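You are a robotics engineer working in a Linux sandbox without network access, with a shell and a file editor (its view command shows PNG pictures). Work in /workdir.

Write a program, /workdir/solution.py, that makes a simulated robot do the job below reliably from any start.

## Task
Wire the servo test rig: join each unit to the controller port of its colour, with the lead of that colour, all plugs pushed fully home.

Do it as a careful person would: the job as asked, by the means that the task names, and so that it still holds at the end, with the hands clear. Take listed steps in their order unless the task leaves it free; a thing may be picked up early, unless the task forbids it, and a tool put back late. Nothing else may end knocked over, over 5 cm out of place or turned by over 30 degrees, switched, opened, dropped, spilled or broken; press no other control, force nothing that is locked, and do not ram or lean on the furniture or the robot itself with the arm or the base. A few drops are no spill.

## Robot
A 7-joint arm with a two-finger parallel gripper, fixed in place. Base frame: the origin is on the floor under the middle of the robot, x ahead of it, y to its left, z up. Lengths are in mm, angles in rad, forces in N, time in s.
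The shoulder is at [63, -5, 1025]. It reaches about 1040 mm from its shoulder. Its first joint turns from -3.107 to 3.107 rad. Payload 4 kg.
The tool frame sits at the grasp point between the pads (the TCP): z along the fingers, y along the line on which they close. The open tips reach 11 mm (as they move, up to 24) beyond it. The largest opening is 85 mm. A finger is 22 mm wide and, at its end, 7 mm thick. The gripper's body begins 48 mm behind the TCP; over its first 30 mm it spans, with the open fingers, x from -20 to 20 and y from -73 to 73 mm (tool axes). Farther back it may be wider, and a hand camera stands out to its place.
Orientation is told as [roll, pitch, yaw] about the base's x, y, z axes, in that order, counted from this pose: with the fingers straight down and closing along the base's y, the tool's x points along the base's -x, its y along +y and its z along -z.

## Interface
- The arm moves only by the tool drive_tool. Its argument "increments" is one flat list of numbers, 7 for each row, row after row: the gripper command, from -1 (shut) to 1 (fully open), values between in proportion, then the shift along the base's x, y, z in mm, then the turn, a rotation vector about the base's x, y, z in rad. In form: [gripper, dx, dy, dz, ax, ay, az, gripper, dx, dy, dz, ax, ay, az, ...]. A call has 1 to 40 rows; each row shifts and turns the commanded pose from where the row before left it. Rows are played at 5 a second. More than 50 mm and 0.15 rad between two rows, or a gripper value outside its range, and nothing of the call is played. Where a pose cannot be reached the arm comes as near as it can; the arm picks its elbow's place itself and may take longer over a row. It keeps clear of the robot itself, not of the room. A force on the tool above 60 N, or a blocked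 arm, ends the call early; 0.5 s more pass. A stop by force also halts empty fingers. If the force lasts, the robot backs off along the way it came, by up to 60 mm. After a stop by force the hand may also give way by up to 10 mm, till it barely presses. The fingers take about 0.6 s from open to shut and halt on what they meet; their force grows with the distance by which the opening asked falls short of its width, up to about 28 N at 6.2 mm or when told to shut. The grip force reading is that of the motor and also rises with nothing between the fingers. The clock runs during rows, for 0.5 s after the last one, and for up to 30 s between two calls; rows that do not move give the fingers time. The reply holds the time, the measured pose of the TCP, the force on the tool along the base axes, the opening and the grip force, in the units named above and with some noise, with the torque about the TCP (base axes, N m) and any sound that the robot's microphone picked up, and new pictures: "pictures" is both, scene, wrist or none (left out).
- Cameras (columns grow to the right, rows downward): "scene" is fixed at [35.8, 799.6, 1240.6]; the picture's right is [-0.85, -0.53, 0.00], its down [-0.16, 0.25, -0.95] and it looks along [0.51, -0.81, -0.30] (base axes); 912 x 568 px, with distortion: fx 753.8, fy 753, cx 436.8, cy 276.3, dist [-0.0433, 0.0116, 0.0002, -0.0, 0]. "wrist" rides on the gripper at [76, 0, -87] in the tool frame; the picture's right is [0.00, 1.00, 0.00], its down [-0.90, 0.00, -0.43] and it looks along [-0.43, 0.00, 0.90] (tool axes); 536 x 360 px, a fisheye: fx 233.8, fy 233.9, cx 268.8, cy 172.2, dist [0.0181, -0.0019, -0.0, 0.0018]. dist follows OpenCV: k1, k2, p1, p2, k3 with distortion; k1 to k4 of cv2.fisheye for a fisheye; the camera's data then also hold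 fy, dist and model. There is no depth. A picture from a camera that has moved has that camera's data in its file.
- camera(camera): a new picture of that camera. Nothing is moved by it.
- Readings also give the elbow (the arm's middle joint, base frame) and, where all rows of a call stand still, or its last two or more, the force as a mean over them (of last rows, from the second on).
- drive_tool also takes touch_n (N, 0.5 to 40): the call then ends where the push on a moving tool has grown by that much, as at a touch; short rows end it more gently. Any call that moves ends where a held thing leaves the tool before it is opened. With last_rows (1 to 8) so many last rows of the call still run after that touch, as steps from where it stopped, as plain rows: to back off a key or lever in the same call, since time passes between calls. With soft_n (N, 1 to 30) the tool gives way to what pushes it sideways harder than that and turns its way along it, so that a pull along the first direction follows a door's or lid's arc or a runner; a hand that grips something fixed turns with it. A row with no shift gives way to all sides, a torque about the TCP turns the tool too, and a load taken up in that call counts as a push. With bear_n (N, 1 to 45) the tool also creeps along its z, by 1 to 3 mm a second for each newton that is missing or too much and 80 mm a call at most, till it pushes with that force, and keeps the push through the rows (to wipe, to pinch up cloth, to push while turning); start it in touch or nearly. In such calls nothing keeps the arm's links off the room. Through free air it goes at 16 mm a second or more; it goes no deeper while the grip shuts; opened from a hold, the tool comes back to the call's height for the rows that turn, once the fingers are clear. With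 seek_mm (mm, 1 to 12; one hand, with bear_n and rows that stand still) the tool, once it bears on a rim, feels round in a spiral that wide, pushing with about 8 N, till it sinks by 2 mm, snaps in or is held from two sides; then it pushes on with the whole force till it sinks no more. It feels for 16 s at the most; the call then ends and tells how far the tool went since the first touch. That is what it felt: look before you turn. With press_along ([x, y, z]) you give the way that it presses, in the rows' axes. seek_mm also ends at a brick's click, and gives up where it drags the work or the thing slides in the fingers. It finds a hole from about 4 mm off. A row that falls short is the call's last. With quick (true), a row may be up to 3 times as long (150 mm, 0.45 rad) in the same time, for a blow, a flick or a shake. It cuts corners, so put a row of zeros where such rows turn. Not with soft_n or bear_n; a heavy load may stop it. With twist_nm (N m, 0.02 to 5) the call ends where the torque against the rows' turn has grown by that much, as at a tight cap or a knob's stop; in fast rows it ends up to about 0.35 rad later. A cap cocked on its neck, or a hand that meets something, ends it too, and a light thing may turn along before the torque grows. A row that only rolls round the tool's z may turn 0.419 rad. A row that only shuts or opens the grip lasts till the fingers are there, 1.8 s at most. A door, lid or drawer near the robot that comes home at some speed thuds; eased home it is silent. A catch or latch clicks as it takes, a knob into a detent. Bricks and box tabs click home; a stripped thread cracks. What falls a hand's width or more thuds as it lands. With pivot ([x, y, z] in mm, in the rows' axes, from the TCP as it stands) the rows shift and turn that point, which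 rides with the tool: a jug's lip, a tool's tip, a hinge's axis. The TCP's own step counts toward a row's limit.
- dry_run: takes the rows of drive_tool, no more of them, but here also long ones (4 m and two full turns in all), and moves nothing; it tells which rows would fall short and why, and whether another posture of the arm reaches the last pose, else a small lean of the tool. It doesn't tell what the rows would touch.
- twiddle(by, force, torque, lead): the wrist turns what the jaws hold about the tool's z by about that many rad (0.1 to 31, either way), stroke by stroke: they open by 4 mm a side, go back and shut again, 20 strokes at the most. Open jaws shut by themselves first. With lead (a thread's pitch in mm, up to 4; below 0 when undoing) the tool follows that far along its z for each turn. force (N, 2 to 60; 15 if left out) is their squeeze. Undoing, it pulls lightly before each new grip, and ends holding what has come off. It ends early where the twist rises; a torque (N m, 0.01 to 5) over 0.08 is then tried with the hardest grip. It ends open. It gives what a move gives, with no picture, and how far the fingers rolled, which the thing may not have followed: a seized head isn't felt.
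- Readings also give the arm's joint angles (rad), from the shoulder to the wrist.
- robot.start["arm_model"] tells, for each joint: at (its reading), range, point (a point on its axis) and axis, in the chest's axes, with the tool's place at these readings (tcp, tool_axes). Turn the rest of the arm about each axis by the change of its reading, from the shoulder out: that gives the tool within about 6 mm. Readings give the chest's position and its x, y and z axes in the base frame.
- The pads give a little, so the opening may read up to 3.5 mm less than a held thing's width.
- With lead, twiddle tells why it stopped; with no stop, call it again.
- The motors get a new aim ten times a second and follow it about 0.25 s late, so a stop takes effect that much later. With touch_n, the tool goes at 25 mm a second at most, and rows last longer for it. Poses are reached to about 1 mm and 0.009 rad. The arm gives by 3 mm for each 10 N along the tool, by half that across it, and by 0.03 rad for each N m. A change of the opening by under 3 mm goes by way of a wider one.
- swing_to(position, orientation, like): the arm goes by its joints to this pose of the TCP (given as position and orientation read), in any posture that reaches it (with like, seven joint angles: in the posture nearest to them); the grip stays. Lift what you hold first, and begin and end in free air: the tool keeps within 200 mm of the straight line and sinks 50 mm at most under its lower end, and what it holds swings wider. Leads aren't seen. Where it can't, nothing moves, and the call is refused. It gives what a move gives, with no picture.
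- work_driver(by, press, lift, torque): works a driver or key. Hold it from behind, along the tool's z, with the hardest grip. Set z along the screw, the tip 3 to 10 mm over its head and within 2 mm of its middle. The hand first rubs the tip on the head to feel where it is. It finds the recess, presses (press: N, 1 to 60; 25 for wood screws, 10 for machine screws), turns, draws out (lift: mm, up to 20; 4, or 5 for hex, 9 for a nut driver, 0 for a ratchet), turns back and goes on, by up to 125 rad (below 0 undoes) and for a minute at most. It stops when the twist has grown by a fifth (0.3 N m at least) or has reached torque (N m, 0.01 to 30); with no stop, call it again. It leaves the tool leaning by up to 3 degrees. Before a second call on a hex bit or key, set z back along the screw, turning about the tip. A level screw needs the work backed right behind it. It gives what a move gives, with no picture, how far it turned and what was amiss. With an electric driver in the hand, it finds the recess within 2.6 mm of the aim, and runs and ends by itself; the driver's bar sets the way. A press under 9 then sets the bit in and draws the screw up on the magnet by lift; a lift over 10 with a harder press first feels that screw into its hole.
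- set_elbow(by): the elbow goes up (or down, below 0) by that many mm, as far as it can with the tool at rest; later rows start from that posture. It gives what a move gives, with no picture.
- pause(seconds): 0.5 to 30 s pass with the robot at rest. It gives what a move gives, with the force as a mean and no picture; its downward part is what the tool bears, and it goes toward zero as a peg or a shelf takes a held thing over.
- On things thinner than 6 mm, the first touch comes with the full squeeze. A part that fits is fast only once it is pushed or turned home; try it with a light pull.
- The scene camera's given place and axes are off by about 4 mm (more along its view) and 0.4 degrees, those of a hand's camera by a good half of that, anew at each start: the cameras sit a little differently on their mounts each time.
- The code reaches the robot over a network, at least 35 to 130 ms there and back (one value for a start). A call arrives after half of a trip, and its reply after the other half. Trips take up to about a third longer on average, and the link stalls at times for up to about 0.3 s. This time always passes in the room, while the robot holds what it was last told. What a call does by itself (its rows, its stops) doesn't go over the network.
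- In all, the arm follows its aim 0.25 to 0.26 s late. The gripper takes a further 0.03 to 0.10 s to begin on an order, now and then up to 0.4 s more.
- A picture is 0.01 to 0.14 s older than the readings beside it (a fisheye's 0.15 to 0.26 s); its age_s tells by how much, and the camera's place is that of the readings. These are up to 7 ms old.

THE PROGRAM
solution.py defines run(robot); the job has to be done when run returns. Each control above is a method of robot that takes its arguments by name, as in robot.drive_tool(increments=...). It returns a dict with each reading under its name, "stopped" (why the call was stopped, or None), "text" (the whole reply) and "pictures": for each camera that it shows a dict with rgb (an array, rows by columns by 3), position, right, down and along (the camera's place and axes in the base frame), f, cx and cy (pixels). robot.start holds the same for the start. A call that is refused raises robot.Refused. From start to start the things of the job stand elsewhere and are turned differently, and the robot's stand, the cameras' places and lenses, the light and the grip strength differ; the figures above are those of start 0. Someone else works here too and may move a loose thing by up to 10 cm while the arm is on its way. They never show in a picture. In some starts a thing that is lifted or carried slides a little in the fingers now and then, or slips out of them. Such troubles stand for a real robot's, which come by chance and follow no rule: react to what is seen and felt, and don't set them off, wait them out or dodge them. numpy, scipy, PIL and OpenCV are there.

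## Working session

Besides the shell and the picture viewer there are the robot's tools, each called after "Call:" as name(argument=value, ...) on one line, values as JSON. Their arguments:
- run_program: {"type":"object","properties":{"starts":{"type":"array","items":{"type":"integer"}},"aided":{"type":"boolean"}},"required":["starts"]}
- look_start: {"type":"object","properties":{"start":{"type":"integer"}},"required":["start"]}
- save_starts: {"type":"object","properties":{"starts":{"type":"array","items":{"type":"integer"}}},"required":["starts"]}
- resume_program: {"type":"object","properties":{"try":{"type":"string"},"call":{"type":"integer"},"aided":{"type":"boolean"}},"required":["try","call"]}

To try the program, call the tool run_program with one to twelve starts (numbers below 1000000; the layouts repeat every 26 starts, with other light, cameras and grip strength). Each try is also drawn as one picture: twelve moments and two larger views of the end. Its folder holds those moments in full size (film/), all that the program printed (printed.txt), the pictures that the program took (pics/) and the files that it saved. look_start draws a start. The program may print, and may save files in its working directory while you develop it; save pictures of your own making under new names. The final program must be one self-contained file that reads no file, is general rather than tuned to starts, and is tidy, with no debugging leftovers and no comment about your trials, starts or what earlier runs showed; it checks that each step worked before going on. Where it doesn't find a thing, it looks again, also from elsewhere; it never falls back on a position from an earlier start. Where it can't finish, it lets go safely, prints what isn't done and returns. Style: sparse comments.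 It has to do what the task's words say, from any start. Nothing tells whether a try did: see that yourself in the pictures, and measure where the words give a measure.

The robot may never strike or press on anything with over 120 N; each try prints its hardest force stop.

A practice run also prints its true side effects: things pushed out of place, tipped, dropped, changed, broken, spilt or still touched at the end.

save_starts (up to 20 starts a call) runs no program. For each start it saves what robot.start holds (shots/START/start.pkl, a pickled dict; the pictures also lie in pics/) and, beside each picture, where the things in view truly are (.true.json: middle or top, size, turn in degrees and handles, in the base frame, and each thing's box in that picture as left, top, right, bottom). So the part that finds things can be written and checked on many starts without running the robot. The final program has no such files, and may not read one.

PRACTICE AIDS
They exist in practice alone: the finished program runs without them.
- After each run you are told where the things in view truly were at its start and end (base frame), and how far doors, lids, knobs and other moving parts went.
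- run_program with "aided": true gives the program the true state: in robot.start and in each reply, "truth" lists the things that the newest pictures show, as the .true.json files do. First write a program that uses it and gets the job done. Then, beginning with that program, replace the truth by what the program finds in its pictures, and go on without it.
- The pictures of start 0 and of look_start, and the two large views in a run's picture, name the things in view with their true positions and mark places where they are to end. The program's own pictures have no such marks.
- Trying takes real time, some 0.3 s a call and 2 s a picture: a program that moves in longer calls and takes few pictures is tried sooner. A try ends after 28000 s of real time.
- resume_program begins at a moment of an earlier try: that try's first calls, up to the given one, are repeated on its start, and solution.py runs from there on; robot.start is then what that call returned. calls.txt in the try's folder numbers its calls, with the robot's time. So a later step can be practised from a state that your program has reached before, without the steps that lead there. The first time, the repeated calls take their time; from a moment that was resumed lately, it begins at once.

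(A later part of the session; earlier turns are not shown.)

```bash
cd /workdir/dev; cat > base.py <<'E'
import numpy as np, cv2, pickle
from scipy.spatial.transform import Rotation as Rot
from scipy.optimize import least_squares
R0=np.diag([-1.,1,-1])
def tool(yaw,lean=0.,roll=0.): return Rot.from_euler('xyz',[roll,-lean,yaw]).as_matrix()@R0
def rpy(R): return Rot.from_matrix(R@R0).as_euler('xyz')
class Arm:
    def __init__(s,st):
        m=st['arm_model']; s.at=np.array(m['at']); s.rng=np.array(m['range']); s.pt=np.array(m['point']); s.ax=np.array(m['axis']); s.ax/=np.linalg.norm(s.ax,axis=1)[:,None]
        s.tcp=np.array(m['tcp']); s.axes=np.array(m['tool_axes']).T; s.c=np.array(st['chest position'])
    def fk(s,q):
        R=np.eye(3); t=np.zeros(3)
        for a,p,d in zip(s.ax,s.pt,np.array(q)-s.at):
            Q=Rot.from_rotvec(a*d).as_matrix(); t=t+R@(p-Q@p); R=R@Q
        return R@s.tcp+t+s.c, R@s.axes
class H:
    def __init__(s,robot):
        s.r=robot; s.take(robot.start); s.sync(); s.g=1.; s.n=0
    def take(s,o):
        s.o=o; s.p=np.array(o['position']); s.R=Rot.from_euler('xyz',o['orientation']).as_matrix()@R0; return o
    def sync(s): s.cp=s.p.copy(); s.cR=s.R.copy()
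    def show(s,t=''):
        o=s.o; print(t,'t',o['time_s'],o['position'],o['orientation'],'F',o['force'],'T',o['torque'],'w',o['gripper_width'],o['grip_force'],'q',o['joint angles'],o['stopped'],{k:v for k,v in o.items() if k not in('time_s','position','orientation','force','torque','gripper_width','grip_force','joint angles','stopped','text','pictures','elbow','chest position','chest axes','truth','arm_model')})
    def go(s,p=None,R=None,g=None,step=35,rs=0.12,hold=0,**k):
        p=s.cp if p is None else np.array(p,float); R=s.cR if R is None else R
        if g is not None: s.g=g
        d=p-s.cp; w=Rot.from_matrix(R@s.cR.T).as_rotvec()
        n=int(max(1,np.ceil(np.linalg.norm(d)/step),np.ceil(np.linalg.norm(w)/rs)))
        rows=[[s.g,*(d/n),*(w/n)]]*n+[[s.g,0,0,0,0,0,0]]*hold
        o=s.take(s.r.drive_tool(increments=[float(v) for r in rows for v in r],**k))
        s.cp=p; s.cR=R
        if o['stopped']: print('STOP',o['text']); s.sync()
        return o
    def swing(s,p,R,like):
        o=s.take(s.r.swing_to(position=[float(v) for v in p],orientation=[float(v) for v in rpy(R)],like=[float(v) for v in like])); s.cp=np.array(p,float); s.cR=R; return o
    def pic(s,name,cam='wrist'):
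        o=s.r.camera(camera=cam); P=o['pictures'][cam]
        pickle.dump(dict(pic=P,p=s.p,R=s.R,truth=o.get('truth')),open(f'{name}.pkl','wb')); return P
E
cat base.py > ../solution.py; cat >> ../solution.py <<'E'
def run(robot):
    import os; print(os.getcwd())
    h=H(robot); A=Arm(robot.start); h.show()
    q1=np.array([0.15,0.1,0.2,1.9,2.8,-0.9,0.1])
    p,R=A.fk(q1); print(p,rpy(R))
    try:
        h.swing(p,R,q1); h.show('direct'); print(h.o['text'])
    except robot.Refused as e: print('refused',e)
    if h.o['joint angles'][5]>0:
        q0=np.array(h.o['joint angles'])
        for t in (0.25,0.5,0.75,1):
            q=q0+(q1-q0)*t; p,R=A.fk(q); print(q,p)
            try: h.swing(p,R,q); h.show('step')
            except robot.Refused as e: print('refused',e)
    h.go([480,0,1080],tool(0,0.2),hold=2); h.show(); h.pic('a0')
    for i,y in enumerate((250,150,50,-50,-150,-250)):
        h.go([560,y,910],tool(0,0.45),hold=3); h.show(); h.pic(f'b{i}')
    h.go([560,0,960],tool(0,0.35),hold=3); h.show()
    for i,(x,y,yaw) in enumerate(((508,-23,1.5),(487,-316,-1.64),(586,-294,-1.57),(573,102,-1.45),(499,391,1.7))):
        h.go([x,y,960],tool(0,0.3),g=0); h.show()
        h.go([x,y,960],tool(yaw,0.3)); h.show()
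        h.go([x,y,890],hold=3); h.show(); h.pic(f'c{i}')
        h.go([x,y,960])
    print(robot.camera(camera='scene').keys())
E
```

```text
(no output)
```

Call:
run_program(starts=[0], aided=true)

```text
start 0: the program ran to its end; ended at 75 s after 42 calls; force stops 0; side effects: none; picture: runs/003_start0/film.png
truly, at the start (base frame, mm): green lead middle [547.0, 267.0, 853.0]; green plug middle [552.0, 413.0, 856.0], turned 7.0 degrees; green plug middle [518.0, 122.0, 856.0], turned -11.0 degrees; yellow lead middle [532.0, 245.0, 856.0]; yellow plug middle [499.0, 391.0, 856.0], turned 8.0 degrees; yellow plug middle [573.0, 102.0, 856.0], turned 8.0 degrees; blue lead middle [497.0, -170.0, 853.0]; blue plug middle [508.0, -23.0, 856.0], turned -4.0 degrees; blue plug middle [487.0, -316.0, 856.0], turned -4.0 degrees; red lead middle [585.0, -147.0, 853.0]; red plug middle [585.0, -1.0, 856.0], turned 0.0 degrees; red plug middle [586.0, -294.0, 856.0], turned 0.0 degrees
truly, at the end (base frame, mm): green lead middle [547.0, 267.0, 853.0]; green plug middle [552.0, 413.0, 856.0], turned 7.0 degrees; green plug middle [518.0, 122.0, 856.0], turned -11.0 degrees; yellow lead middle [532.0, 245.0, 856.0]; yellow plug middle [499.0, 391.0, 856.0], turned 8.0 degrees; yellow plug middle [573.0, 102.0, 856.0], turned 8.0 degrees; blue lead middle [497.0, -170.0, 853.0]; blue plug middle [508.0, -23.0, 856.0], turned -4.0 degrees; blue plug middle [487.0, -316.0, 856.0], turned -4.0 degrees; red lead middle [585.0, -147.0, 853.0]; red plug middle [585.0, -1.0, 856.0], turned 0.0 degrees; red plug middle [586.0, -294.0, 856.0], turned 0.0 degrees; wire cutters handle middle [802.0, 284.0, 856.0], turned to -0.0 degrees (shut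 0.0, open 22.0); wire cutters middle [803.0, 252.0, 855.0], turned -21.0 degrees
truly, parts that move: wire cutters handle turns from 0 (shut) to 22 (open) degrees: -0 at the start, -0 to -0 on the way, -0 at the end
n about the tool's z of": [2.793, -4.014]}
 t 44.8 [486.2, -314.9, 890.5] [0.0, -0.297, -1.641] F [0.3, -0.3, 0.3] T [-0.04, -0.01, 0.03] w 42.9 0.0 q [0.182, 0.866, 1.196, 1.642, 2.449, -0.976, -0.515] None {'mean force': [0.17, -0.34, -0.53], "joints allow a turn about the tool's z of": [2.793, -4.014]}
 t 49.5 [586.5, -293.5, 958.9] [-0.003, -0.3, 0.005] F [1.0, 0.9, 0.3] T [0.0, 0.02, 0.05] w 42.9 0.1 q [-0.234, 0.639, 0.628, 1.391, 2.494, -1.056, 1.011] None {"joints allow a turn about the tool's z of": [4.363, -2.443]}
 t 53.0 [587.6, -293.0, 959.0] [0.0, -0.302, -1.573] F [-0.1, 0.4, 0.0] T [0.01, 0.0, 0.02] w 42.9 0.0 q [0.162, 0.909, 1.201, 1.227, 2.505, -1.272, -0.695] None {"joints allow a turn about the tool's z of": [2.618, -4.014]}
 t 54.6 [588.9, -293.5, 890.0] [0.002, -0.302, -1.571] F [-0.2, -0.1, 0.4] T [0.01, 0.0, 0.01] w 42.9 0.1 q [0.161, 0.979, 1.136, 1.328, 2.454, -1.122, -0.674] None {'mean force': [0.0, 0.05, -0.42], "joints allow a turn about the tool's z of": [2.618, -4.014]}
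 t 59.4 [575.7, 103.3, 962.2] [-0.005, -0.298, 0.002] F [0.4, 0.9, -0.3] T [-0.01, -0.03, 0.01] w 42.9 0.1 q [0.808, 0.483, 0.836, 1.707, 2.7, -0.831, 0.171] None {"joints allow a turn about the tool's z of": [3.84, -3.142]}
 t 62.6 [574.3, 104.1, 959.3] [0.003, -0.302, -1.449] F [0.7, 0.2, -0.8] T [0.02, -0.02, 0.04] w 42.9 0.0 q [0.963, 0.894, 1.279, 1.34, 2.58, -1.389, -1.241] None {"joints allow a turn about the tool's z of": [2.094, -4.538]}
 t 64.2 [574.0, 102.9, 890.0] [0.001, -0.302, -1.449] F [-0.6, -0.7, 0.8] T [0.02, 0.01, -0.03] w 42.9 0.1 q [0.963, 0.976, 1.227, 1.447, 2.508, -1.243, -1.218] None {'mean force': [-0.02, -0.36, -0.58], "joints allow a turn about the tool's z of": [2.094, -4.712]}
 t 68.8 [498.1, 393.1, 960.1] [0.003, -0.302, -0.004] F [0.5, -0.2, -0.1] T [0.01, 0.03, -0.01] w 42.9 0.1 q [1.356, 0.717, 0.939, 1.4, 2.691, -1.037, -0.443] None {"joints allow a turn about the tool's z of": [2.967, -3.665]}
 t 72.5 [500.7, 391.2, 959.7] [0.0, -0.302, 1.703] F [0.1, 0.7, -0.1] T [0.01, 0.01, -0.01] w 42.9 0.0 q [0.74, 0.635, 0.281, 1.302, 2.651, -1.148, 1.37] None {"joints allow a turn about the tool's z of": [4.712, -1.92]}
 t 74.1 [500.1, 391.9, 891.5] [0.0, -0.304, 1.702] F [0.6, 0.1, 0.0] T [0.03, -0.03, 0.03] w 42.9 0.0 q [0.73, 0.707, 0.253, 1.407, 2.606, -0.986, 1.445] None {'mean force': [0.04, -0.14, -0.1], "joints allow a turn about the tool's z of": [4.887, -1.92]}
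dict_keys(['stopped', 'text', 'taken', 'truth', 'pictures'])
```

```bash
cd /workdir; ls runs/003_start0 runs/003_start0/pics | head -60; head -c 3500 runs/003_start0/printed.txt; cat > dev/mont.py <<'E'
import sys,pickle,numpy as np
from PIL import Image, ImageDraw
def load(f):
    if f.endswith('.pkl'): return Image.fromarray(pickle.load(open(f,'rb'))['pic']['rgb'])
    return Image.open(f).convert('RGB')
def mont(files,out,cols=3,scale=1,crop=None):
    ims=[load(f) if isinstance(f,str) else Image.fromarray(f) for f in files]
    if crop: ims=[i.crop(crop) for i in ims]
    ims=[i.resize((int(i.width*scale),int(i.height*scale)),Image.BICUBIC) for i in ims]
    w=max(i.width for i in ims);h=max(i.height for i in ims)
    W=Image.new('RGB',(w*cols,h*((len(ims)+cols-1)//cols)))
    for k,i in enumerate(ims):
        if isinstance(files[k],str): ImageDraw.Draw(i).text((3,3),files[k][-28:],fill='yellow')
        W.paste(i,((k%cols)*w,(k//cols)*h))
    W.save(out)
if __name__=='__main__':
    crop=tuple(map(int,sys.argv[3].split(','))) if sys.argv[3]!='-' else None
    mont(sys.argv[4:],'/tmp/a.png',int(sys.argv[1]),float(sys.argv[2]),crop)
E
python3 dev/mont.py 3 1 - runs/003_start0/*.pkl
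```

```text
runs/003_start0:
a0.pkl
b0.pkl
b1.pkl
b2.pkl
b3.pkl
b4.pkl
b5.pkl
c0.pkl
c1.pkl
c2.pkl
c3.pkl
c4.pkl
calls.txt
film
film.png
pics
printed.txt
solution.py

runs/003_start0/pics:
000_scene.json
000_scene.png
000_wrist.json
000_wrist.png
004_wrist.json
004_wrist.png
007_wrist.json
007_wrist.png
009_wrist.json
009_wrist.png
011_wrist.json
011_wrist.png
014_wrist.json
014_wrist.png
016_wrist.json
016_wrist.png
018_wrist.json
018_wrist.png
025_wrist.json
025_wrist.png
031_wrist.json
031_wrist.png
038_wrist.json
038_wrist.png
044_wrist.json
044_wrist.png
051_wrist.json
051_wrist.png
053_scene.json
053_scene.png
/workdir/runs/003_start0
 t 0.0 [401.3, 240.7, 1133.5] [0.0, 0.0, 0.0] F [0.2, -0.5, -1.2] T [-0.02, 0.01, 0.02] w 85.4 0.2 q [0.496, 0.257, -0.162, 1.285, 0.04, 1.604, 2.491] None {}
[ 473.49932914   62.02588668 1023.58680523] [ 0.27498401 -0.24243522 -0.16107175]
direct t 11.3 [473.9, 61.9, 1023.5] [0.274, -0.246, -0.159] F [0.1, 0.3, 0.2] T [0.02, -0.02, -0.01] w 85.4 0.0 q [0.157, 0.099, 0.206, 1.901, 2.8, -0.897, 0.103] None {}
time_s: 11.3
position: [473.9, 61.9, 1023.5]
orientation: [0.274, -0.246, -0.159]
force: [0.1, 0.3, 0.2]
torque: [0.02, -0.02, -0.01]
gripper_width: 85.4
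grip_force: 0.0
joint angles: [0.157, 0.099, 0.206, 1.901, 2.8, -0.897, 0.103]
elbow: [104.2, 2.1, 1444.6]
chest position: [0.1, 0.1, 1024.8]
chest axes: [[1.0, 0.0, 0.0], [0.0, 1.0, 0.0], [0.0, 0.0, 1.0]]
 t 13.3 [481.0, -0.3, 1079.5] [0.0, -0.199, 0.004] F [0.0, -0.1, -1.2] T [0.0, 0.02, -0.02] w 85.4 0.1 q [0.482, 0.122, 0.557, 1.655, 3.056, -1.185, 0.093] None {'mean force': [-0.21, -0.31, 0.34], "joints allow a turn about the tool's z of": [4.189, -2.967]}
 t 16.5 [560.2, 250.7, 909.3] [0.003, -0.447, -0.002] F [0.4, 0.4, -0.7] T [-0.02, 0.0, -0.01] w 85.4 0.0 q [1.145, 0.614, 0.836, 1.791, 2.672, -0.538, -0.143] None {'mean force': [0.13, 0.2, -0.04], "joints allow a turn about the tool's z of": [3.491, -3.491]}
 t 18.5 [559.7, 149.8, 908.4] [0.003, -0.447, -0.002] F [0.5, -0.2, -0.2] T [-0.03, -0.02, 0.05] w 85.4 0.0 q [0.922, 0.494, 0.75, 1.95, 2.635, -0.422, 0.113] None {'mean force': [0.03, -0.08, 0.03], "joints allow a turn about the tool's z of": [3.84, -3.316]}
 t 20.4 [561.5, 49.5, 909.6] [0.003, -0.447, -0.002] F [-0.3, -0.6, 0.7] T [0.03, 0.02, 0.0] w 85.4 0.0 q [0.586, 0.412, 0.607, 2.021, 2.564, -0.375, 0.424] None {'mean force': [0.02, -0.7, -0.06], "joints allow a turn about the tool's z of": [4.014, -2.967]}
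 t 22.4 [558.2, -48.7, 910.2] [0.003, -0.447, -0.002] F [0.3, 0.5, 0.4] T [0.03, 0.03, -0.02] w 85.4 0.1 q [0.192, 0.382, 0.428, 2.025, 2.494, -0.391, 0.731] None {'mean force': [0.02, -0.36, 0.11], "joints allow a turn about the tool's z of": [4.363, -2.793]}
 t 24.4 [559.4, -148.9, 909.8] [0.003, -0.447, -0.002] F [-0.2, 0.3, 0.1] T [-0.02, 0.0, -0.03] w 85.4 0.1 q [-0.129, 0.428, 0.353, 1.937, 2.405, -0.494, 1.026] None {'mean force': [0.19, -0.16, 0.16], "joints allow a turn about the tool's z of": [4.538, -2.618]}
 t 26.4 [559.2, -248.9, 909.1] [0.003, -0.447, -0.002] F [0.5, -0.9, -0.6] T [0.01, 0.02, 0.03] w 85.4 0.1 q [-0.363, 0.517, 0.342, 1.782, 2.37, -0.637, 1.213] None {'mean force': [-0.21, -0.35, -0.08], "joints allow a turn about the tool's z of": [4.538, -2.269]}
 t 29.4 [560.7, 1.2, 958.1] [-0.002, -0.353, -0.002] F [-0.4, 0.9, -0.5] T [-0.04, -0.01, 0.02] w 85.4 0.1 q [0.459, 0.351, 0.602, 1.857, 2.777, -0.663, 0.33] None {'mean force': [0.07, 0.12, 0.11], "joints allow a turn about the tool's z of": [4.014, -2.967]}
 t 30.4 [507.0, -21.9, 958.6] [0.005, -0.304, -0.004] F [0.4, -0.6, -0.4] T [0.01, 0.0, -0.02] w 42.9 0.1 q [0.445, 0.257, 0.634, 1.963, 2.826, -0.689, 0.363] None {"joints allow a turn about the tool's z of": [4.189, -2.793]}
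 t 33.6 [508.6, -22.7, 960.1] [0.0, -0.298, 1.501] F [-0.6, 0.9, 0.8] T [0.0, 0.01, 0.03] w 42.9 0.1 q [-0.087, 0.443, 0.241, 1.63, 2.716, -1.187, 1.993] None {"joints allow a turn about the tool's z of": [5.76, -1.396]}
 t 35.3 [505.4, -21.4, 887.6] [0.0, -0.299, 1.497] F [-0.5, 0.4, -0.3] T [0.01, -0.01, 0.0] w 42.9 0.1 q [-0.106, 0.534, 0.213, 1.751, 2.658, -0.993, 2.084] None
```

View /tmp/a.png

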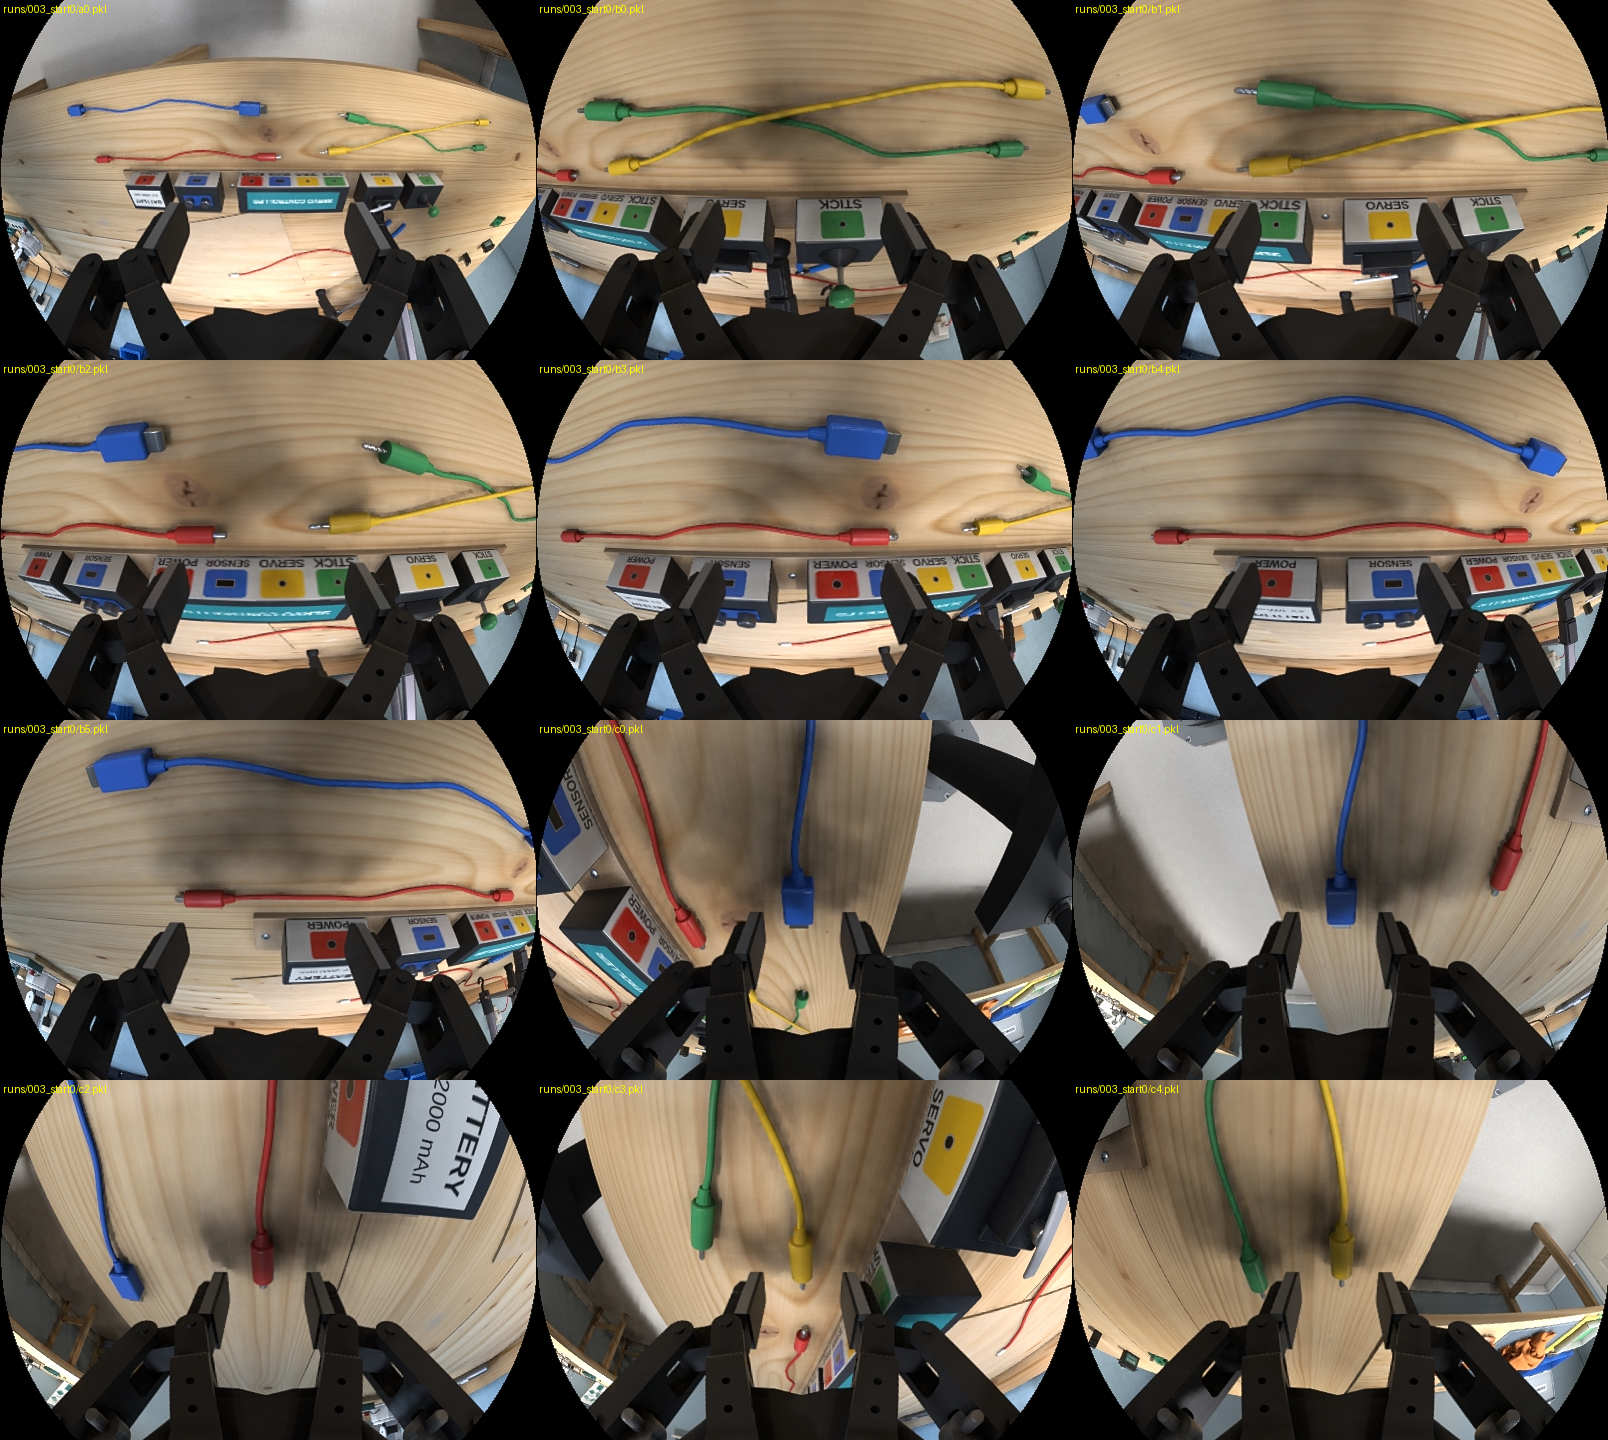

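```bash
cd /workdir/dev; cat > cam.py <<'E'
import numpy as np, cv2, pickle
class Cam:
    def __init__(s,P):
        s.rgb=P['rgb']; s.c=np.array(P['position'],float); M=np.array([P['right'],P['down'],P['along']],float)
        u,_,vt=np.linalg.svd(M); s.M=u@vt
        s.f=np.array([P['f'],P.get('fy',P['f'])]); s.pp=np.array([P['cx'],P['cy']]); s.k=np.array(P['dist']); s.fish=P['model']=='fisheye'
    def proj(s,X):
        Y=(np.asarray(X,float)-s.c)@s.M.T
        r=np.hypot(Y[...,0],Y[...,1])+1e-9
        if s.fish:
            t=np.arctan2(r,Y[...,2]); t2=t*t; k=s.k
            d=t*(1+t2*(k[0]+t2*(k[1]+t2*(k[2]+t2*k[3]))))
            return Y[...,:2]*(d/r)[...,None]*s.f+s.pp
        x=Y[...,:2]/Y[...,2:]; r2=(x**2).sum(-1,keepdims=True); k=s.k
        return x*(1+k[0]*r2+k[1]*r2*r2)*s.f+s.pp
    def ray(s,uv):
        x=(np.asarray(uv,float)-s.pp)/s.f; d=np.hypot(x[...,0],x[...,1])+1e-9; t=d.copy(); k=s.k
        for _ in range(8):
            t2=t*t; t=d/(1+t2*(k[0]+t2*(k[1]+t2*(k[2]+t2*k[3]))))
        return np.concatenate([x*(np.sin(t)/d)[...,None],np.cos(t)[...,None]],-1)@s.M
    def plane(s,o,a,b,w,h,res):
        u,v=np.meshgrid(np.arange(w/res)*res,np.arange(h/res)*res)
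        uv=s.proj(np.array(o)+u[...,None]*np.array(a)+v[...,None]*np.array(b)).astype('f4')
        return cv2.remap(s.rgb,uv[...,0],uv[...,1],cv2.INTER_CUBIC)
def L(f): return Cam(pickle.load(open(f,'rb'))['pic'])
def tri(cams,uvs):
    A=np.zeros((3,3));b=np.zeros(3)
    for c,u in zip(cams,uvs):
        d=c.ray(u); P=np.eye(3)-np.outer(d,d); A+=P; b+=P@c.c
    X=np.linalg.solve(A,b); return X,[np.round(c.proj(X)-u,1) for c,u in zip(cams,uvs)]
E
python3 -c "
from cam import *
from mont import mont
C={k:L(f'../runs/003_start0/{k}.pkl') for k in 'a0 b0 b1 b2 b3 b4 b5'.split()}
print(tri([C['b0'],C['b1'],C['b2']],[(838-536,224),(1493-1072,218),(490,567-360)]))
print(tri([C['b1'],C['b2'],C['b3']],[(1389-1072,225),(429,575-360),(1027-536,565-360)]))
print(tri([C['b4'],C['b5'],C['b3']],[(1271-1072,583-360),(331,944-720),(633-536,575-360)]))
"
```

```text
(array([606.37470055, 275.04468386, 881.57128151]), [array([ 0.6, -0.5]), array([-1.2, -0.1]), array([0.7, 0.4])])
(array([607.71356935, 185.53807326, 879.83621093]), [array([ 0.1, -1.7]), array([-0.4, -1.1]), array([0.4, 2. ])])
(array([ 609.38097725, -202.09176229,  880.07823963]), [array([-0.6, -0.4]), array([ 0.3, -0.3]), array([0.3, 0.5])])
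```

```bash
cd /workdir/dev; python3 -c "
from cam import *
from mont import mont
C={k:L(f'../runs/003_start0/{k}.pkl') for k in 'a0 b0 b1 b2 b3 b4 b5'.split()}
ims=[]
for k,y in (('b0',330),('b1',250),('b2',130),('b3',30),('b4',-70),('b5',-130)):
    im=C[k].plane([608,y,910],[0,-1,0],[0,0,-1],160,70,0.2).copy()
    for j in range(0,160,10):
        cv2.line(im,(j*5,0),(j*5,8),(255,255,0)); 
        if j%20==0: cv2.putText(im,str(y-j),(j*5,20),0,0.4,(255,255,0))
    for j in range(0,70,10): cv2.line(im,(0,j*5),(8,j*5),(255,255,0)); cv2.putText(im,str(910-j),(10,j*5),0,0.4,(255,255,0))
    ims.append(im)
mont(ims,'/tmp/a.png',2)
ims=[]
for k,x,y in (('b0',500,420),('b1',520,130),('b2',520,120),('b3',510,-20),('b2',510,-20),('b2',585,0),('b3',585,0),('b1',573,100),('b5',487,-316),('b5',585,-294)):
    im=C[k].plane([x+20,y+40,856.5],[0,-1,0],[-1,0,0],80,40,0.1).copy()
    for j in range(0,80,5): cv2.line(im,(j*10,0),(j*10,8+8*(j%10==0)),(255,255,0))
    for j in range(0,40,5): cv2.line(im,(0,j*10),(8,j*10),(255,255,0))
    ims.append(im)
mont([ims[i] for i in (1,3,4,5,7,9)],'/tmp/b.png',2)
"
```

```text
(no output)
```

View /tmp/a.png

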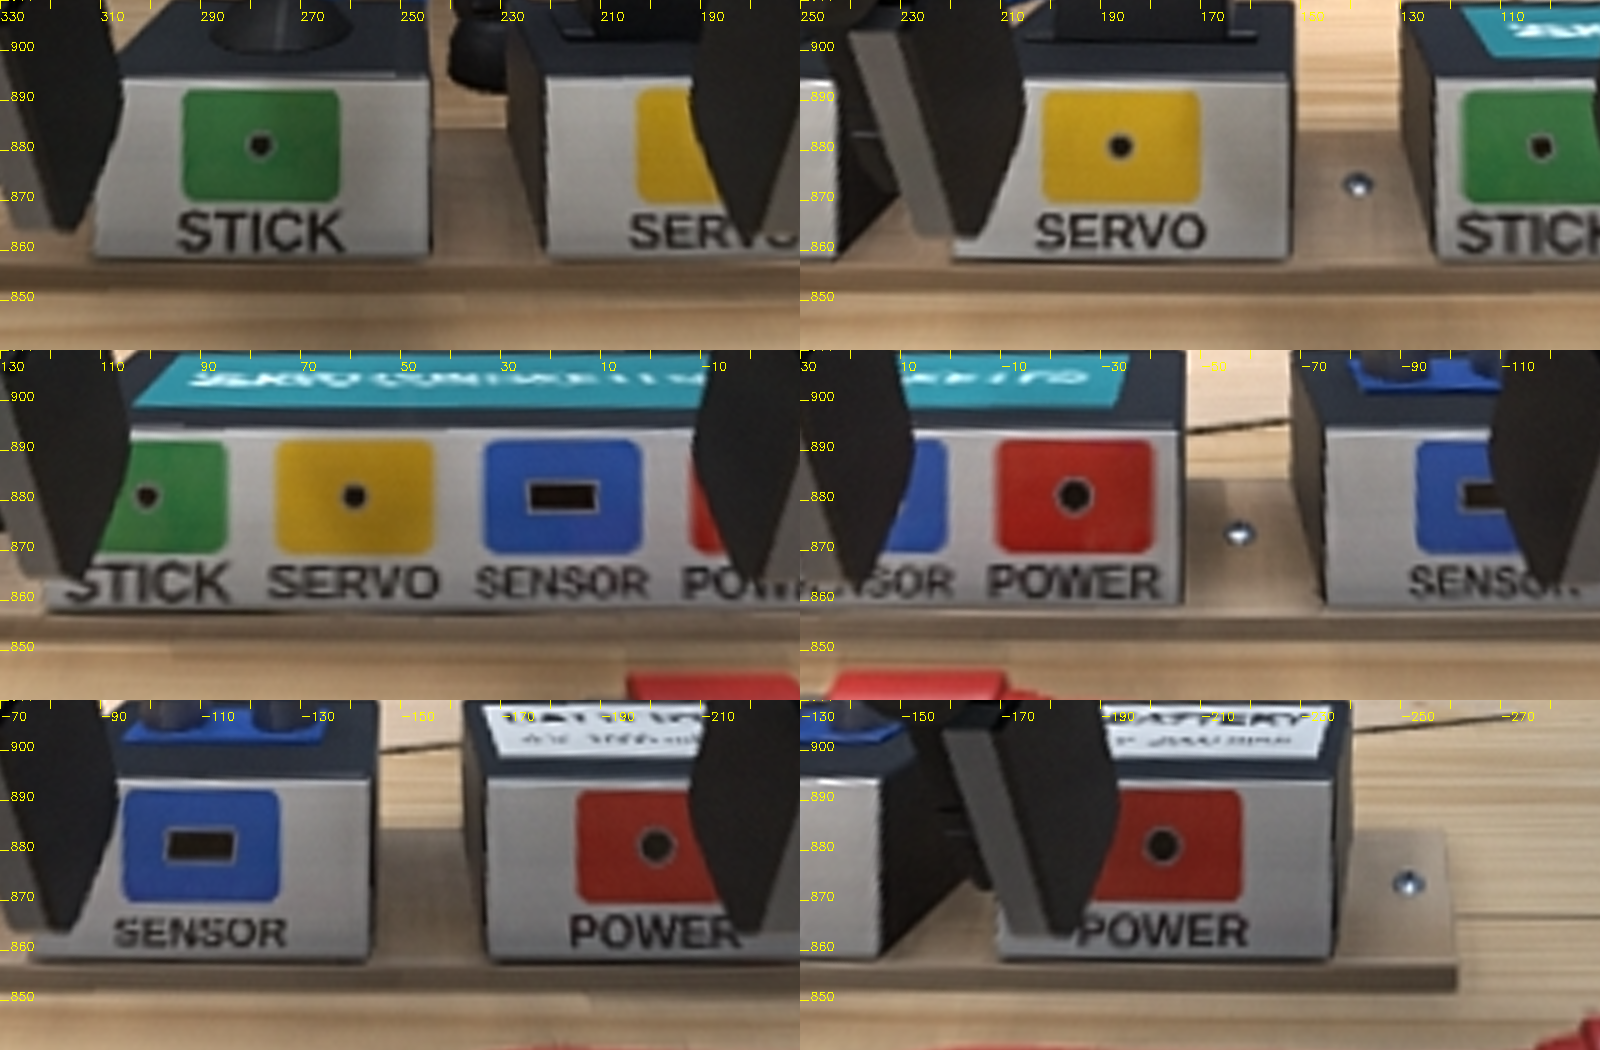

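View /tmp/b.png

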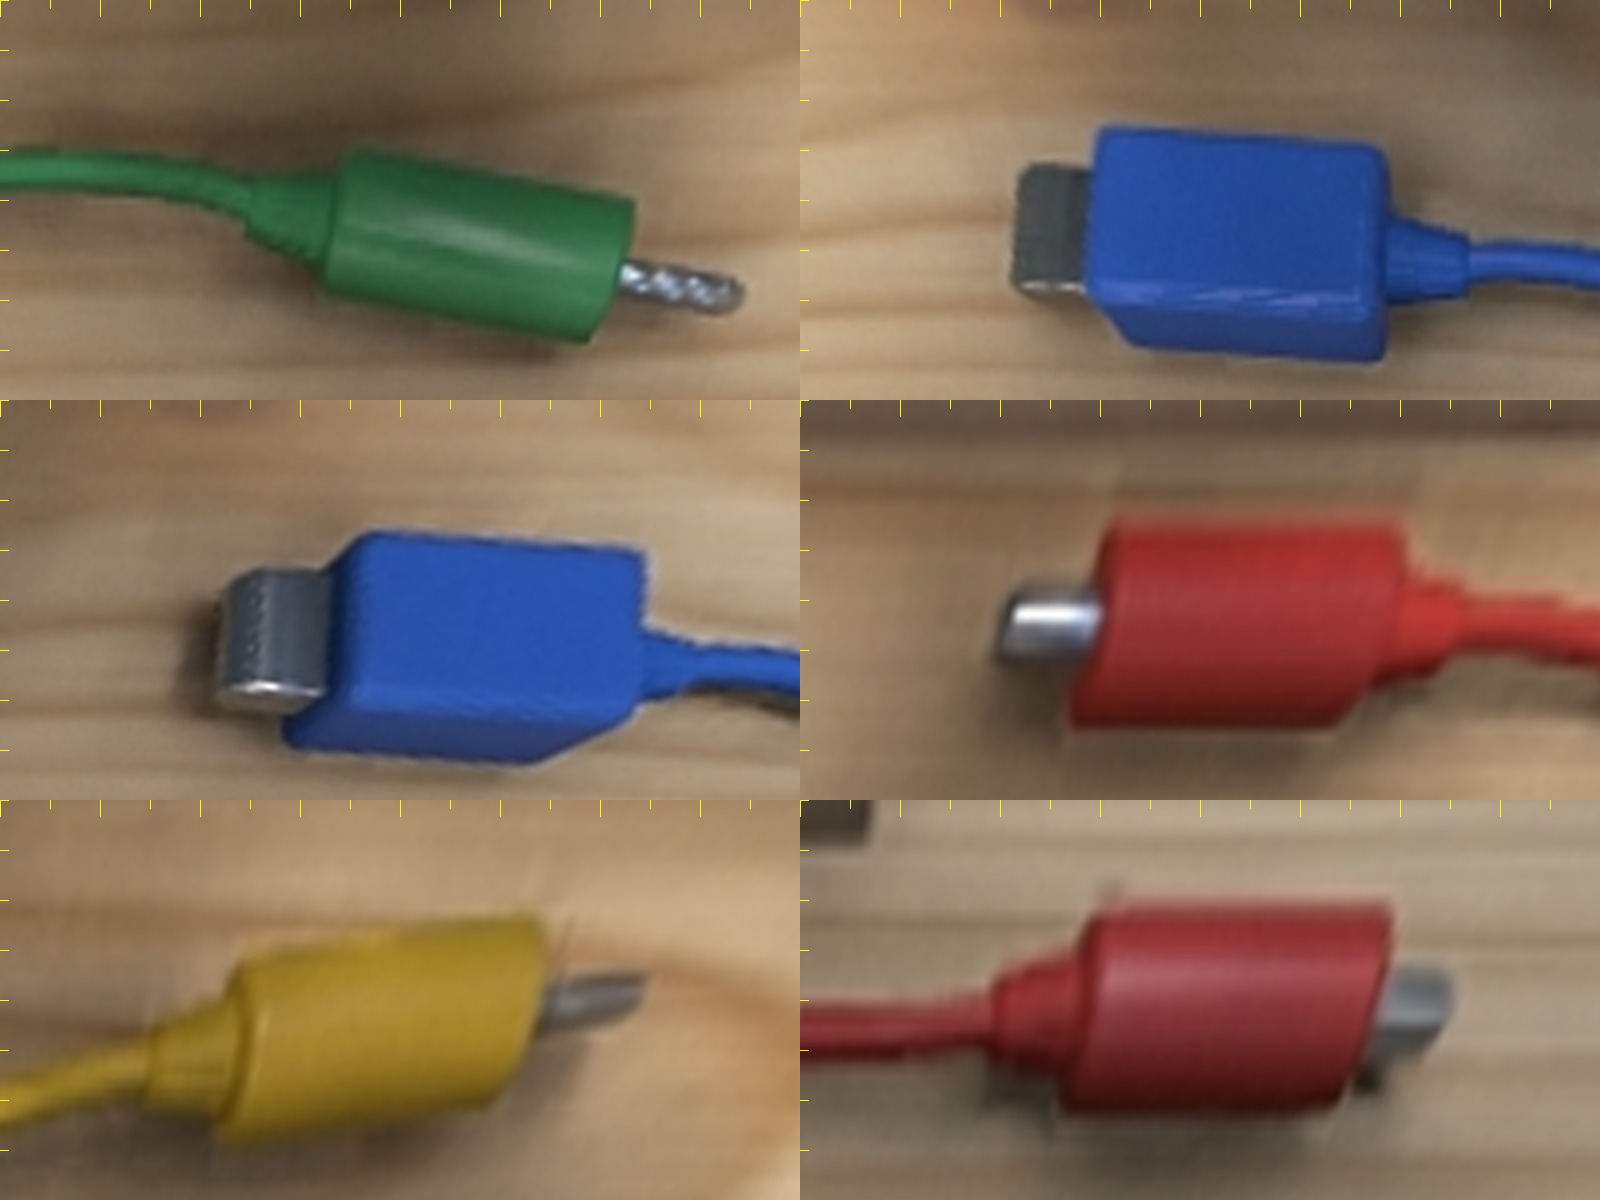

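```bash
cd /workdir/dev; cat > e2.py <<'E'
def G(w): return w/42.5-1
def fine(h,p,R,n=3,tol=0.3):
    h.go(p,R,hold=2)
    for _ in range(n):
        e=np.array(p)-h.p
        print('   err',np.round(e,1))
        if np.abs(e).max()<tol: break
        h.go(h.cp+e,hold=2)
def plugs(h,col):
    o=h.r.camera(camera='scene'); t=o['truth']; t=t['things'] if isinstance(t,dict) else t
    r=[x for x in t if x['name']==col+' plug']; print([(x['centre'],x['yaw'],x['tilt']) for x in r]); return r
def one(h,name,c,yaw,sock,lean=0.15,pin=14,body=28):
    R=tool(yaw,lean); zg=19.5
    d=np.array([np.cos(yaw),np.sin(yaw),0])
    gp=np.array([c[0],c[1],856.5])+d*(8-pin)/2-d*2
    p=gp-R[:,2]*zg
    h.go([p[0],p[1],960],R,g=G(26)); h.go(p+[0,0,20]); fine(h,p+[0,0,8],R); h.pic(name+'_0')
    h.go(h.cp-[0,0,8],step=4,hold=2); h.show('down')
    h.go(g=-1,hold=3); h.show('shut'); h.pic(name+'_1')
    off=h.R.T@(gp+d*(2+body/2+pin)-h.p)
    h.go(h.cp+[0,0,45],step=15,hold=2); h.show('up'); h.pic(name+'_2')
    R=tool(0,lean); p=np.array(sock)-R@off
    h.go(p+[-25,0,20],R,step=25); h.show('front')
    fine(h,p+[-4,0,0],R); h.show('near'); h.pic(name+'_3'); h.pic(name+'_3s','scene')
    for i in range(16):
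        h.go(h.cp+[1.5,0,0],hold=2); print('  ',np.round(h.p+h.R@off-sock,1),h.o['mean force'],h.o['torque'],h.o['gripper_width'],h.o.get('sound'),[l for l in h.o['text'].split('\n') if 'sound' in l or 'click' in l])
        if abs(h.o['mean force'][0])>25: break
    h.pic(name+'_4')
    h.go(g=G(24),hold=3); h.go(h.cp+[-5,0,50],hold=1); h.pic(name+'_5'); h.pic(name+'_5s','scene'); h.go([h.cp[0]-30,h.cp[1],980])
def run(robot):
    h=H(robot); A=Arm(robot.start)
    q1=np.array([0.15,0.1,0.2,1.9,2.8,-0.9,0.1]); p,R=A.fk(q1); h.swing(p,R,q1)
    one(h,'y0',(573,102),np.radians(-82),[608,59.5,880.7])
    P=plugs(h,'yellow'); plugs(h,'green')
    h.go([500,150,1050],tool(0,0.15),g=1,hold=2); h.pic('z0')
    one(h,'b0',(508,-23),np.radians(86),[608,17.5,880.7],pin=11,body=26)
    P=plugs(h,'blue'); plugs(h,'red')
    h.go([500,-50,1050],tool(0,0.15),g=1,hold=2); h.pic('z1')
E
cat base.py e2.py > ../solution.py
```

```text
(no output)
```

Call:
run_program(starts=[0], aided=true)

```text
start 0: the program ran to its end; ended at 108 s after 89 calls; force stops 0; side effects: none; picture: runs/004_start0/film.png
truly, at the start (base frame, mm): green lead middle [547.0, 267.0, 853.0]; green plug middle [552.0, 413.0, 856.0], turned 7.0 degrees; green plug middle [518.0, 122.0, 856.0], turned -11.0 degrees; yellow lead middle [532.0, 245.0, 856.0]; yellow plug middle [499.0, 391.0, 856.0], turned 8.0 degrees; yellow plug middle [573.0, 102.0, 856.0], turned 8.0 degrees; blue lead middle [497.0, -170.0, 853.0]; blue plug middle [508.0, -23.0, 856.0], turned -4.0 degrees; blue plug middle [487.0, -316.0, 856.0], turned -4.0 degrees; red lead middle [585.0, -147.0, 853.0]; red plug middle [585.0, -1.0, 856.0], turned 0.0 degrees; red plug middle [586.0, -294.0,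 856.0], turned 0.0 degrees
truly, at the end (base frame, mm): green lead middle [547.0, 267.0, 853.0]; green plug middle [552.0, 413.0, 856.0], turned 7.0 degrees; green plug middle [518.0, 122.0, 856.0], turned -11.0 degrees; yellow lead middle [507.0, 146.0, 864.0]; yellow plug middle [496.0, 288.0, 857.0], turned -8.0 degrees; yellow plug middle [597.0, 61.0, 880.0], turned 91.0 degrees; blue lead middle [509.0, -67.0, 862.0]; blue plug middle [599.0, 19.0, 880.0], turned -90.0 degrees; blue plug middle [480.0, -206.0, 856.0], turned -1.0 degrees; red lead middle [585.0, -147.0, 853.0]; red plug middle [585.0, -1.0, 856.0], turned 0.0 degrees; red plug middle [586.0, -294.0, 856.0], turned 0.0 degrees
truly, parts that move: wire cutters handle turns from 0 (shut) to 22 (open) degrees: -0 at the start, -0 to -0 on the way, -0 at the end
1.962] None {'mean force': [0.07, -0.11, 0.14], "joints allow a turn about the tool's z of": [5.76, -1.222]}
shut t 70.8 [508.1, -29.9, 876.6] [0.002, -0.148, 1.501] F [-0.2, -0.9, 0.8] T [0.02, 0.05, 0.0] w 17.3 27.8 q [0.035, 0.539, 0.298, 1.758, 2.766, -0.925, 1.962] None {'mean force': [0.03, -0.2, 0.17], "joints allow a turn about the tool's z of": [5.76, -1.222]}
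up t 72.6 [508.6, -29.1, 921.3] [0.002, -0.148, 1.501] F [0.4, 0.4, -0.7] T [0.0, 0.0, -0.03] w 17.3 28.0 q [0.052, 0.475, 0.319, 1.695, 2.805, -1.045, 1.913] None {'mean force': [-0.31, 0.05, 0.27], "joints allow a turn about the tool's z of": [5.76, -1.222]}
front t 76.0 [554.2, 17.8, 921.1] [0.0, -0.15, 0.0] F [0.5, 0.6, -0.2] T [-0.03, 0.0, -0.02] w 17.3 27.5 q [0.531, 0.531, 0.737, 1.717, 2.677, -0.911, 0.375] None {"joints allow a turn about the tool's z of": [4.014, -2.967]}
   err [-0.8  0.1 -0.1]
   err [-0.8  0.1 -0.2]
   err [ 0.6 -0.2 -0.3]
near t 80.9 [574.6, 16.4, 900.6] [0.0, -0.15, 0.002] F [-0.2, 0.2, 0.3] T [0.02, 0.03, 0.01] w 17.3 27.5 q [0.487, 0.597, 0.705, 1.677, 2.635, -0.892, 0.403] None {'mean force': [0.22, -0.25, -0.06], "joints allow a turn about the tool's z of": [4.014, -2.967]}
   [-2.8  0.2  0.1] [-0.09, -0.04, 0.05] [0.01, 0.01, -0.02] 17.3 None []
   [-1.4  0.2 -0. ] [0.13, -0.05, -0.24] [-0.03, -0.02, -0.03] 17.3 None []
   [ 1.  -0.5  0.1] [0.04, -0.14, 0.25] [0.0, 0.03, -0.01] 17.3 None []
   [ 2.2 -0.8  0.1] [0.14, -0.16, -0.17] [-0.04, 0.01, 0.01] 17.3 None []
   [ 3.9 -0.8 -0.6] [0.01, -0.01, -0.49] [-0.01, 0.05, -0.01] 17.3 None []
   [ 4.8 -0.3  0.2] [0.02, -0.27, 0.11] [-0.04, 0.02, -0.05] 17.3 None []
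   [ 5.9  0.6 -0.1] [-1.46, 1.03, 0.25] [0.06, 0.03, 0.06] 17.3 None []
   [ 6.4  0.9 -0.6] [-3.22, 1.18, 0.01] [0.0, 0.07, 0.05] 17.3 None []
   [ 7.7  1.2 -0.6] [-4.6, 1.53, -0.05] [0.05, 0.09, 0.03] 17.3 None []
   [ 7.9  1.2 -0.6] [-5.65, 1.63, 2.09] [0.02, 0.05, 0.05] 17.3 None []
   [ 8.8  1.4 -0.7] [-6.77, 2.6, 2.18] [0.03, 0.08, 0.04] 17.3 None []
   [10.   1.6 -0.5] [-10.08, 2.62, 2.97] [0.05, 0.15, 0.08] 17.3 None []
   [10.2  1.6 -0.5] [-11.57, 2.32, 2.94] [0.02, 0.16, 0.07] 17.3 None []
   [12.8  1.7 -0.6] [-9.79, 2.69, 2.37] [0.06, 0.11, 0.11] 17.3 None []
   [14.   1.7 -0.8] [-9.47, 2.46, 2.46] [0.05, 0.14, 0.08] 17.3 None []
   [14.5  1.7 -0.8] [-11.69, 3.69, 3.38] [0.08, 0.14, 0.09] 17.3 None []
[([599.0, 19.0, 880.0], -90.0, 89), ([480.0, -206.0, 856.0], -1.0, 90)]
[([585.0, -1.0, 856.0], 0.0, 90), ([586.0, -294.0, 856.0], 0.0, 90)]
```

```bash
cd /workdir; head -n 42 runs/004_start0/printed.txt | cut -c1-130; cd runs/004_start0; python3 ../../dev/mont.py 4 0.8 - y0_[0-5].pkl z0.pkl  b0_[1345].pkl z1.pkl
```

```text
   err [-1.1  0.3 -0.1]
   err [ 0.4 -0.9  0.5]
   err [-0.1  0.   0.6]
down t 21.9 [571.8, 109.8, 876.4] [0.002, -0.153, -1.434] F [0.7, 0.7, -0.6] T [-0.01, 0.0, 0.01] w 26.4 0.1 q [0.73, 0.773, 0.764
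shut t 23.6 [571.8, 109.8, 876.4] [0.002, -0.153, -1.434] F [0.1, -0.2, -0.1] T [0.02, 0.01, 0.01] w 12.6 27.8 q [0.73, 0.773, 0.7
up t 25.4 [570.8, 110.0, 921.5] [0.002, -0.153, -1.434] F [-1.2, -0.2, 0.5] T [-0.04, -0.02, -0.03] w 12.6 27.8 q [0.745, 0.719, 0
front t 28.7 [550.9, 58.9, 920.9] [0.003, -0.147, -0.002] F [-0.2, 0.2, -0.5] T [0.01, -0.01, -0.02] w 12.6 28.3 q [0.504, 0.496, 
   err [-0.7 -0.3  1.3]
   err [ 0.2 -0.   0.3]
near t 31.2 [571.0, 59.4, 900.4] [0.003, -0.147, -0.004] F [-0.5, 0.3, 0.3] T [0.02, -0.01, 0.02] w 12.6 27.8 q [0.473, 0.564, 0.5
   [-2.7 -0.1  0.8] [-0.07, -0.11, -0.41] [-0.02, 0.01, -0.01] 12.6 None []
   [-1.3 -0.5  0.9] [0.07, -0.21, -0.34] [-0.04, 0.0, -0.02] 12.6 None []
   [-0.5 -0.1  0.9] [0.13, 0.12, 0.2] [0.01, 0.01, 0.0] 12.6 None []
   [ 1.7 -0.5  0.7] [-0.07, 0.22, 0.08] [-0.02, 0.02, 0.02] 12.6 None []
   [ 2.9 -0.6  0.8] [0.07, 0.22, -0.65] [0.0, 0.01, 0.02] 12.6 None []
   [ 4.8 -0.7  0.9] [-0.17, 0.33, -0.2] [0.01, -0.02, -0.02] 12.6 None []
   [ 5.  -0.4  0.8] [-2.76, 0.63, 0.53] [0.01, 0.05, 0.03] 12.6 None []
   [ 5.9  0.4 -0.3] [-2.41, 1.36, -0.9] [0.02, 0.1, 0.06] 12.6 None []
   [ 7.4  1.5 -0.9] [-1.74, 2.14, -1.8] [0.05, 0.11, 0.08] 12.6 None []
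   [ 8.9  1.5 -0.9] [-2.93, 2.16, -1.98] [0.04, 0.13, 0.04] 12.6 None []
   [ 9.7  1.6 -0.8] [-4.03, 1.63, -1.4] [0.04, 0.13, 0.06] 12.6 None []
   [11.9  1.5 -0.8] [-1.99, 2.57, -2.73] [0.01, 0.13, 0.1] 12.6 None []
   [12.3  1.5 -0.9] [-4.05, 2.43, -1.74] [0.06, 0.11, 0.09] 12.6 None []
   [13.1  1.4 -0.8] [-6.03, 2.97, -1.53] [0.01, 0.14, 0.1] 12.6 None []
   [13.6  1.4 -0.8] [-7.48, 2.23, -0.92] [0.03, 0.17, 0.06] 12.6 None []
   [13.9  1.5 -0.9] [-9.49, 1.18, -0.39] [0.04, 0.17, 0.01] 12.6 None []
[([496.0, 288.0, 857.0], -8.0, 90), ([597.0, 61.0, 880.0], 91.0, 89)]
[([552.0, 413.0, 856.0], 7.0, 90), ([518.0, 122.0, 856.0], -11.0, 90)]
   err [0.3 0.5 0.8]
   err [-0.5 -0.9 -0.9]
   err [-0.   0.3  0.2]
down t 69.2 [508.0, -29.9, 876.5] [0.002, -0.148, 1.499] F [-0.3, 1.2, 0.6] T [-0.01, 0.02, 0.01] w 26.3 0.0 q [0.035, 0.539, 0.29
shut t 70.8 [508.1, -29.9, 876.6] [0.002, -0.148, 1.501] F [-0.2, -0.9, 0.8] T [0.02, 0.05, 0.0] w 17.3 27.8 q [0.035, 0.539, 0.29
up t 72.6 [508.6, -29.1, 921.3] [0.002, -0.148, 1.501] F [0.4, 0.4, -0.7] T [0.0, 0.0, -0.03] w 17.3 28.0 q [0.052, 0.475, 0.319, 
front t 76.0 [554.2, 17.8, 921.1] [0.0, -0.15, 0.0] F [0.5, 0.6, -0.2] T [-0.03, 0.0, -0.02] w 17.3 27.5 q [0.531, 0.531, 0.737, 1
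   err [-0.8  0.1 -0.1]
   err [-0.8  0.1 -0.2]
   err [ 0.6 -0.2 -0.3]
near t 80.9 [574.6, 16.4, 900.6] [0.0, -0.15, 0.002] F [-0.2, 0.2, 0.3] T [0.02, 0.03, 0.01] w 17.3 27.5 q [0.487, 0.597, 0.705, 1
   [-2.8  0.2  0.1] [-0.09, -0.04, 0.05] [0.01, 0.01, -0.02] 17.3 None []
   [-1.4  0.2 -0. ] [0.13, -0.05, -0.24] [-0.03, -0.02, -0.03] 17.3 None []
   [ 1.  -0.5  0.1] [0.04, -0.14, 0.25] [0.0, 0.03, -0.01] 17.3 None []
```

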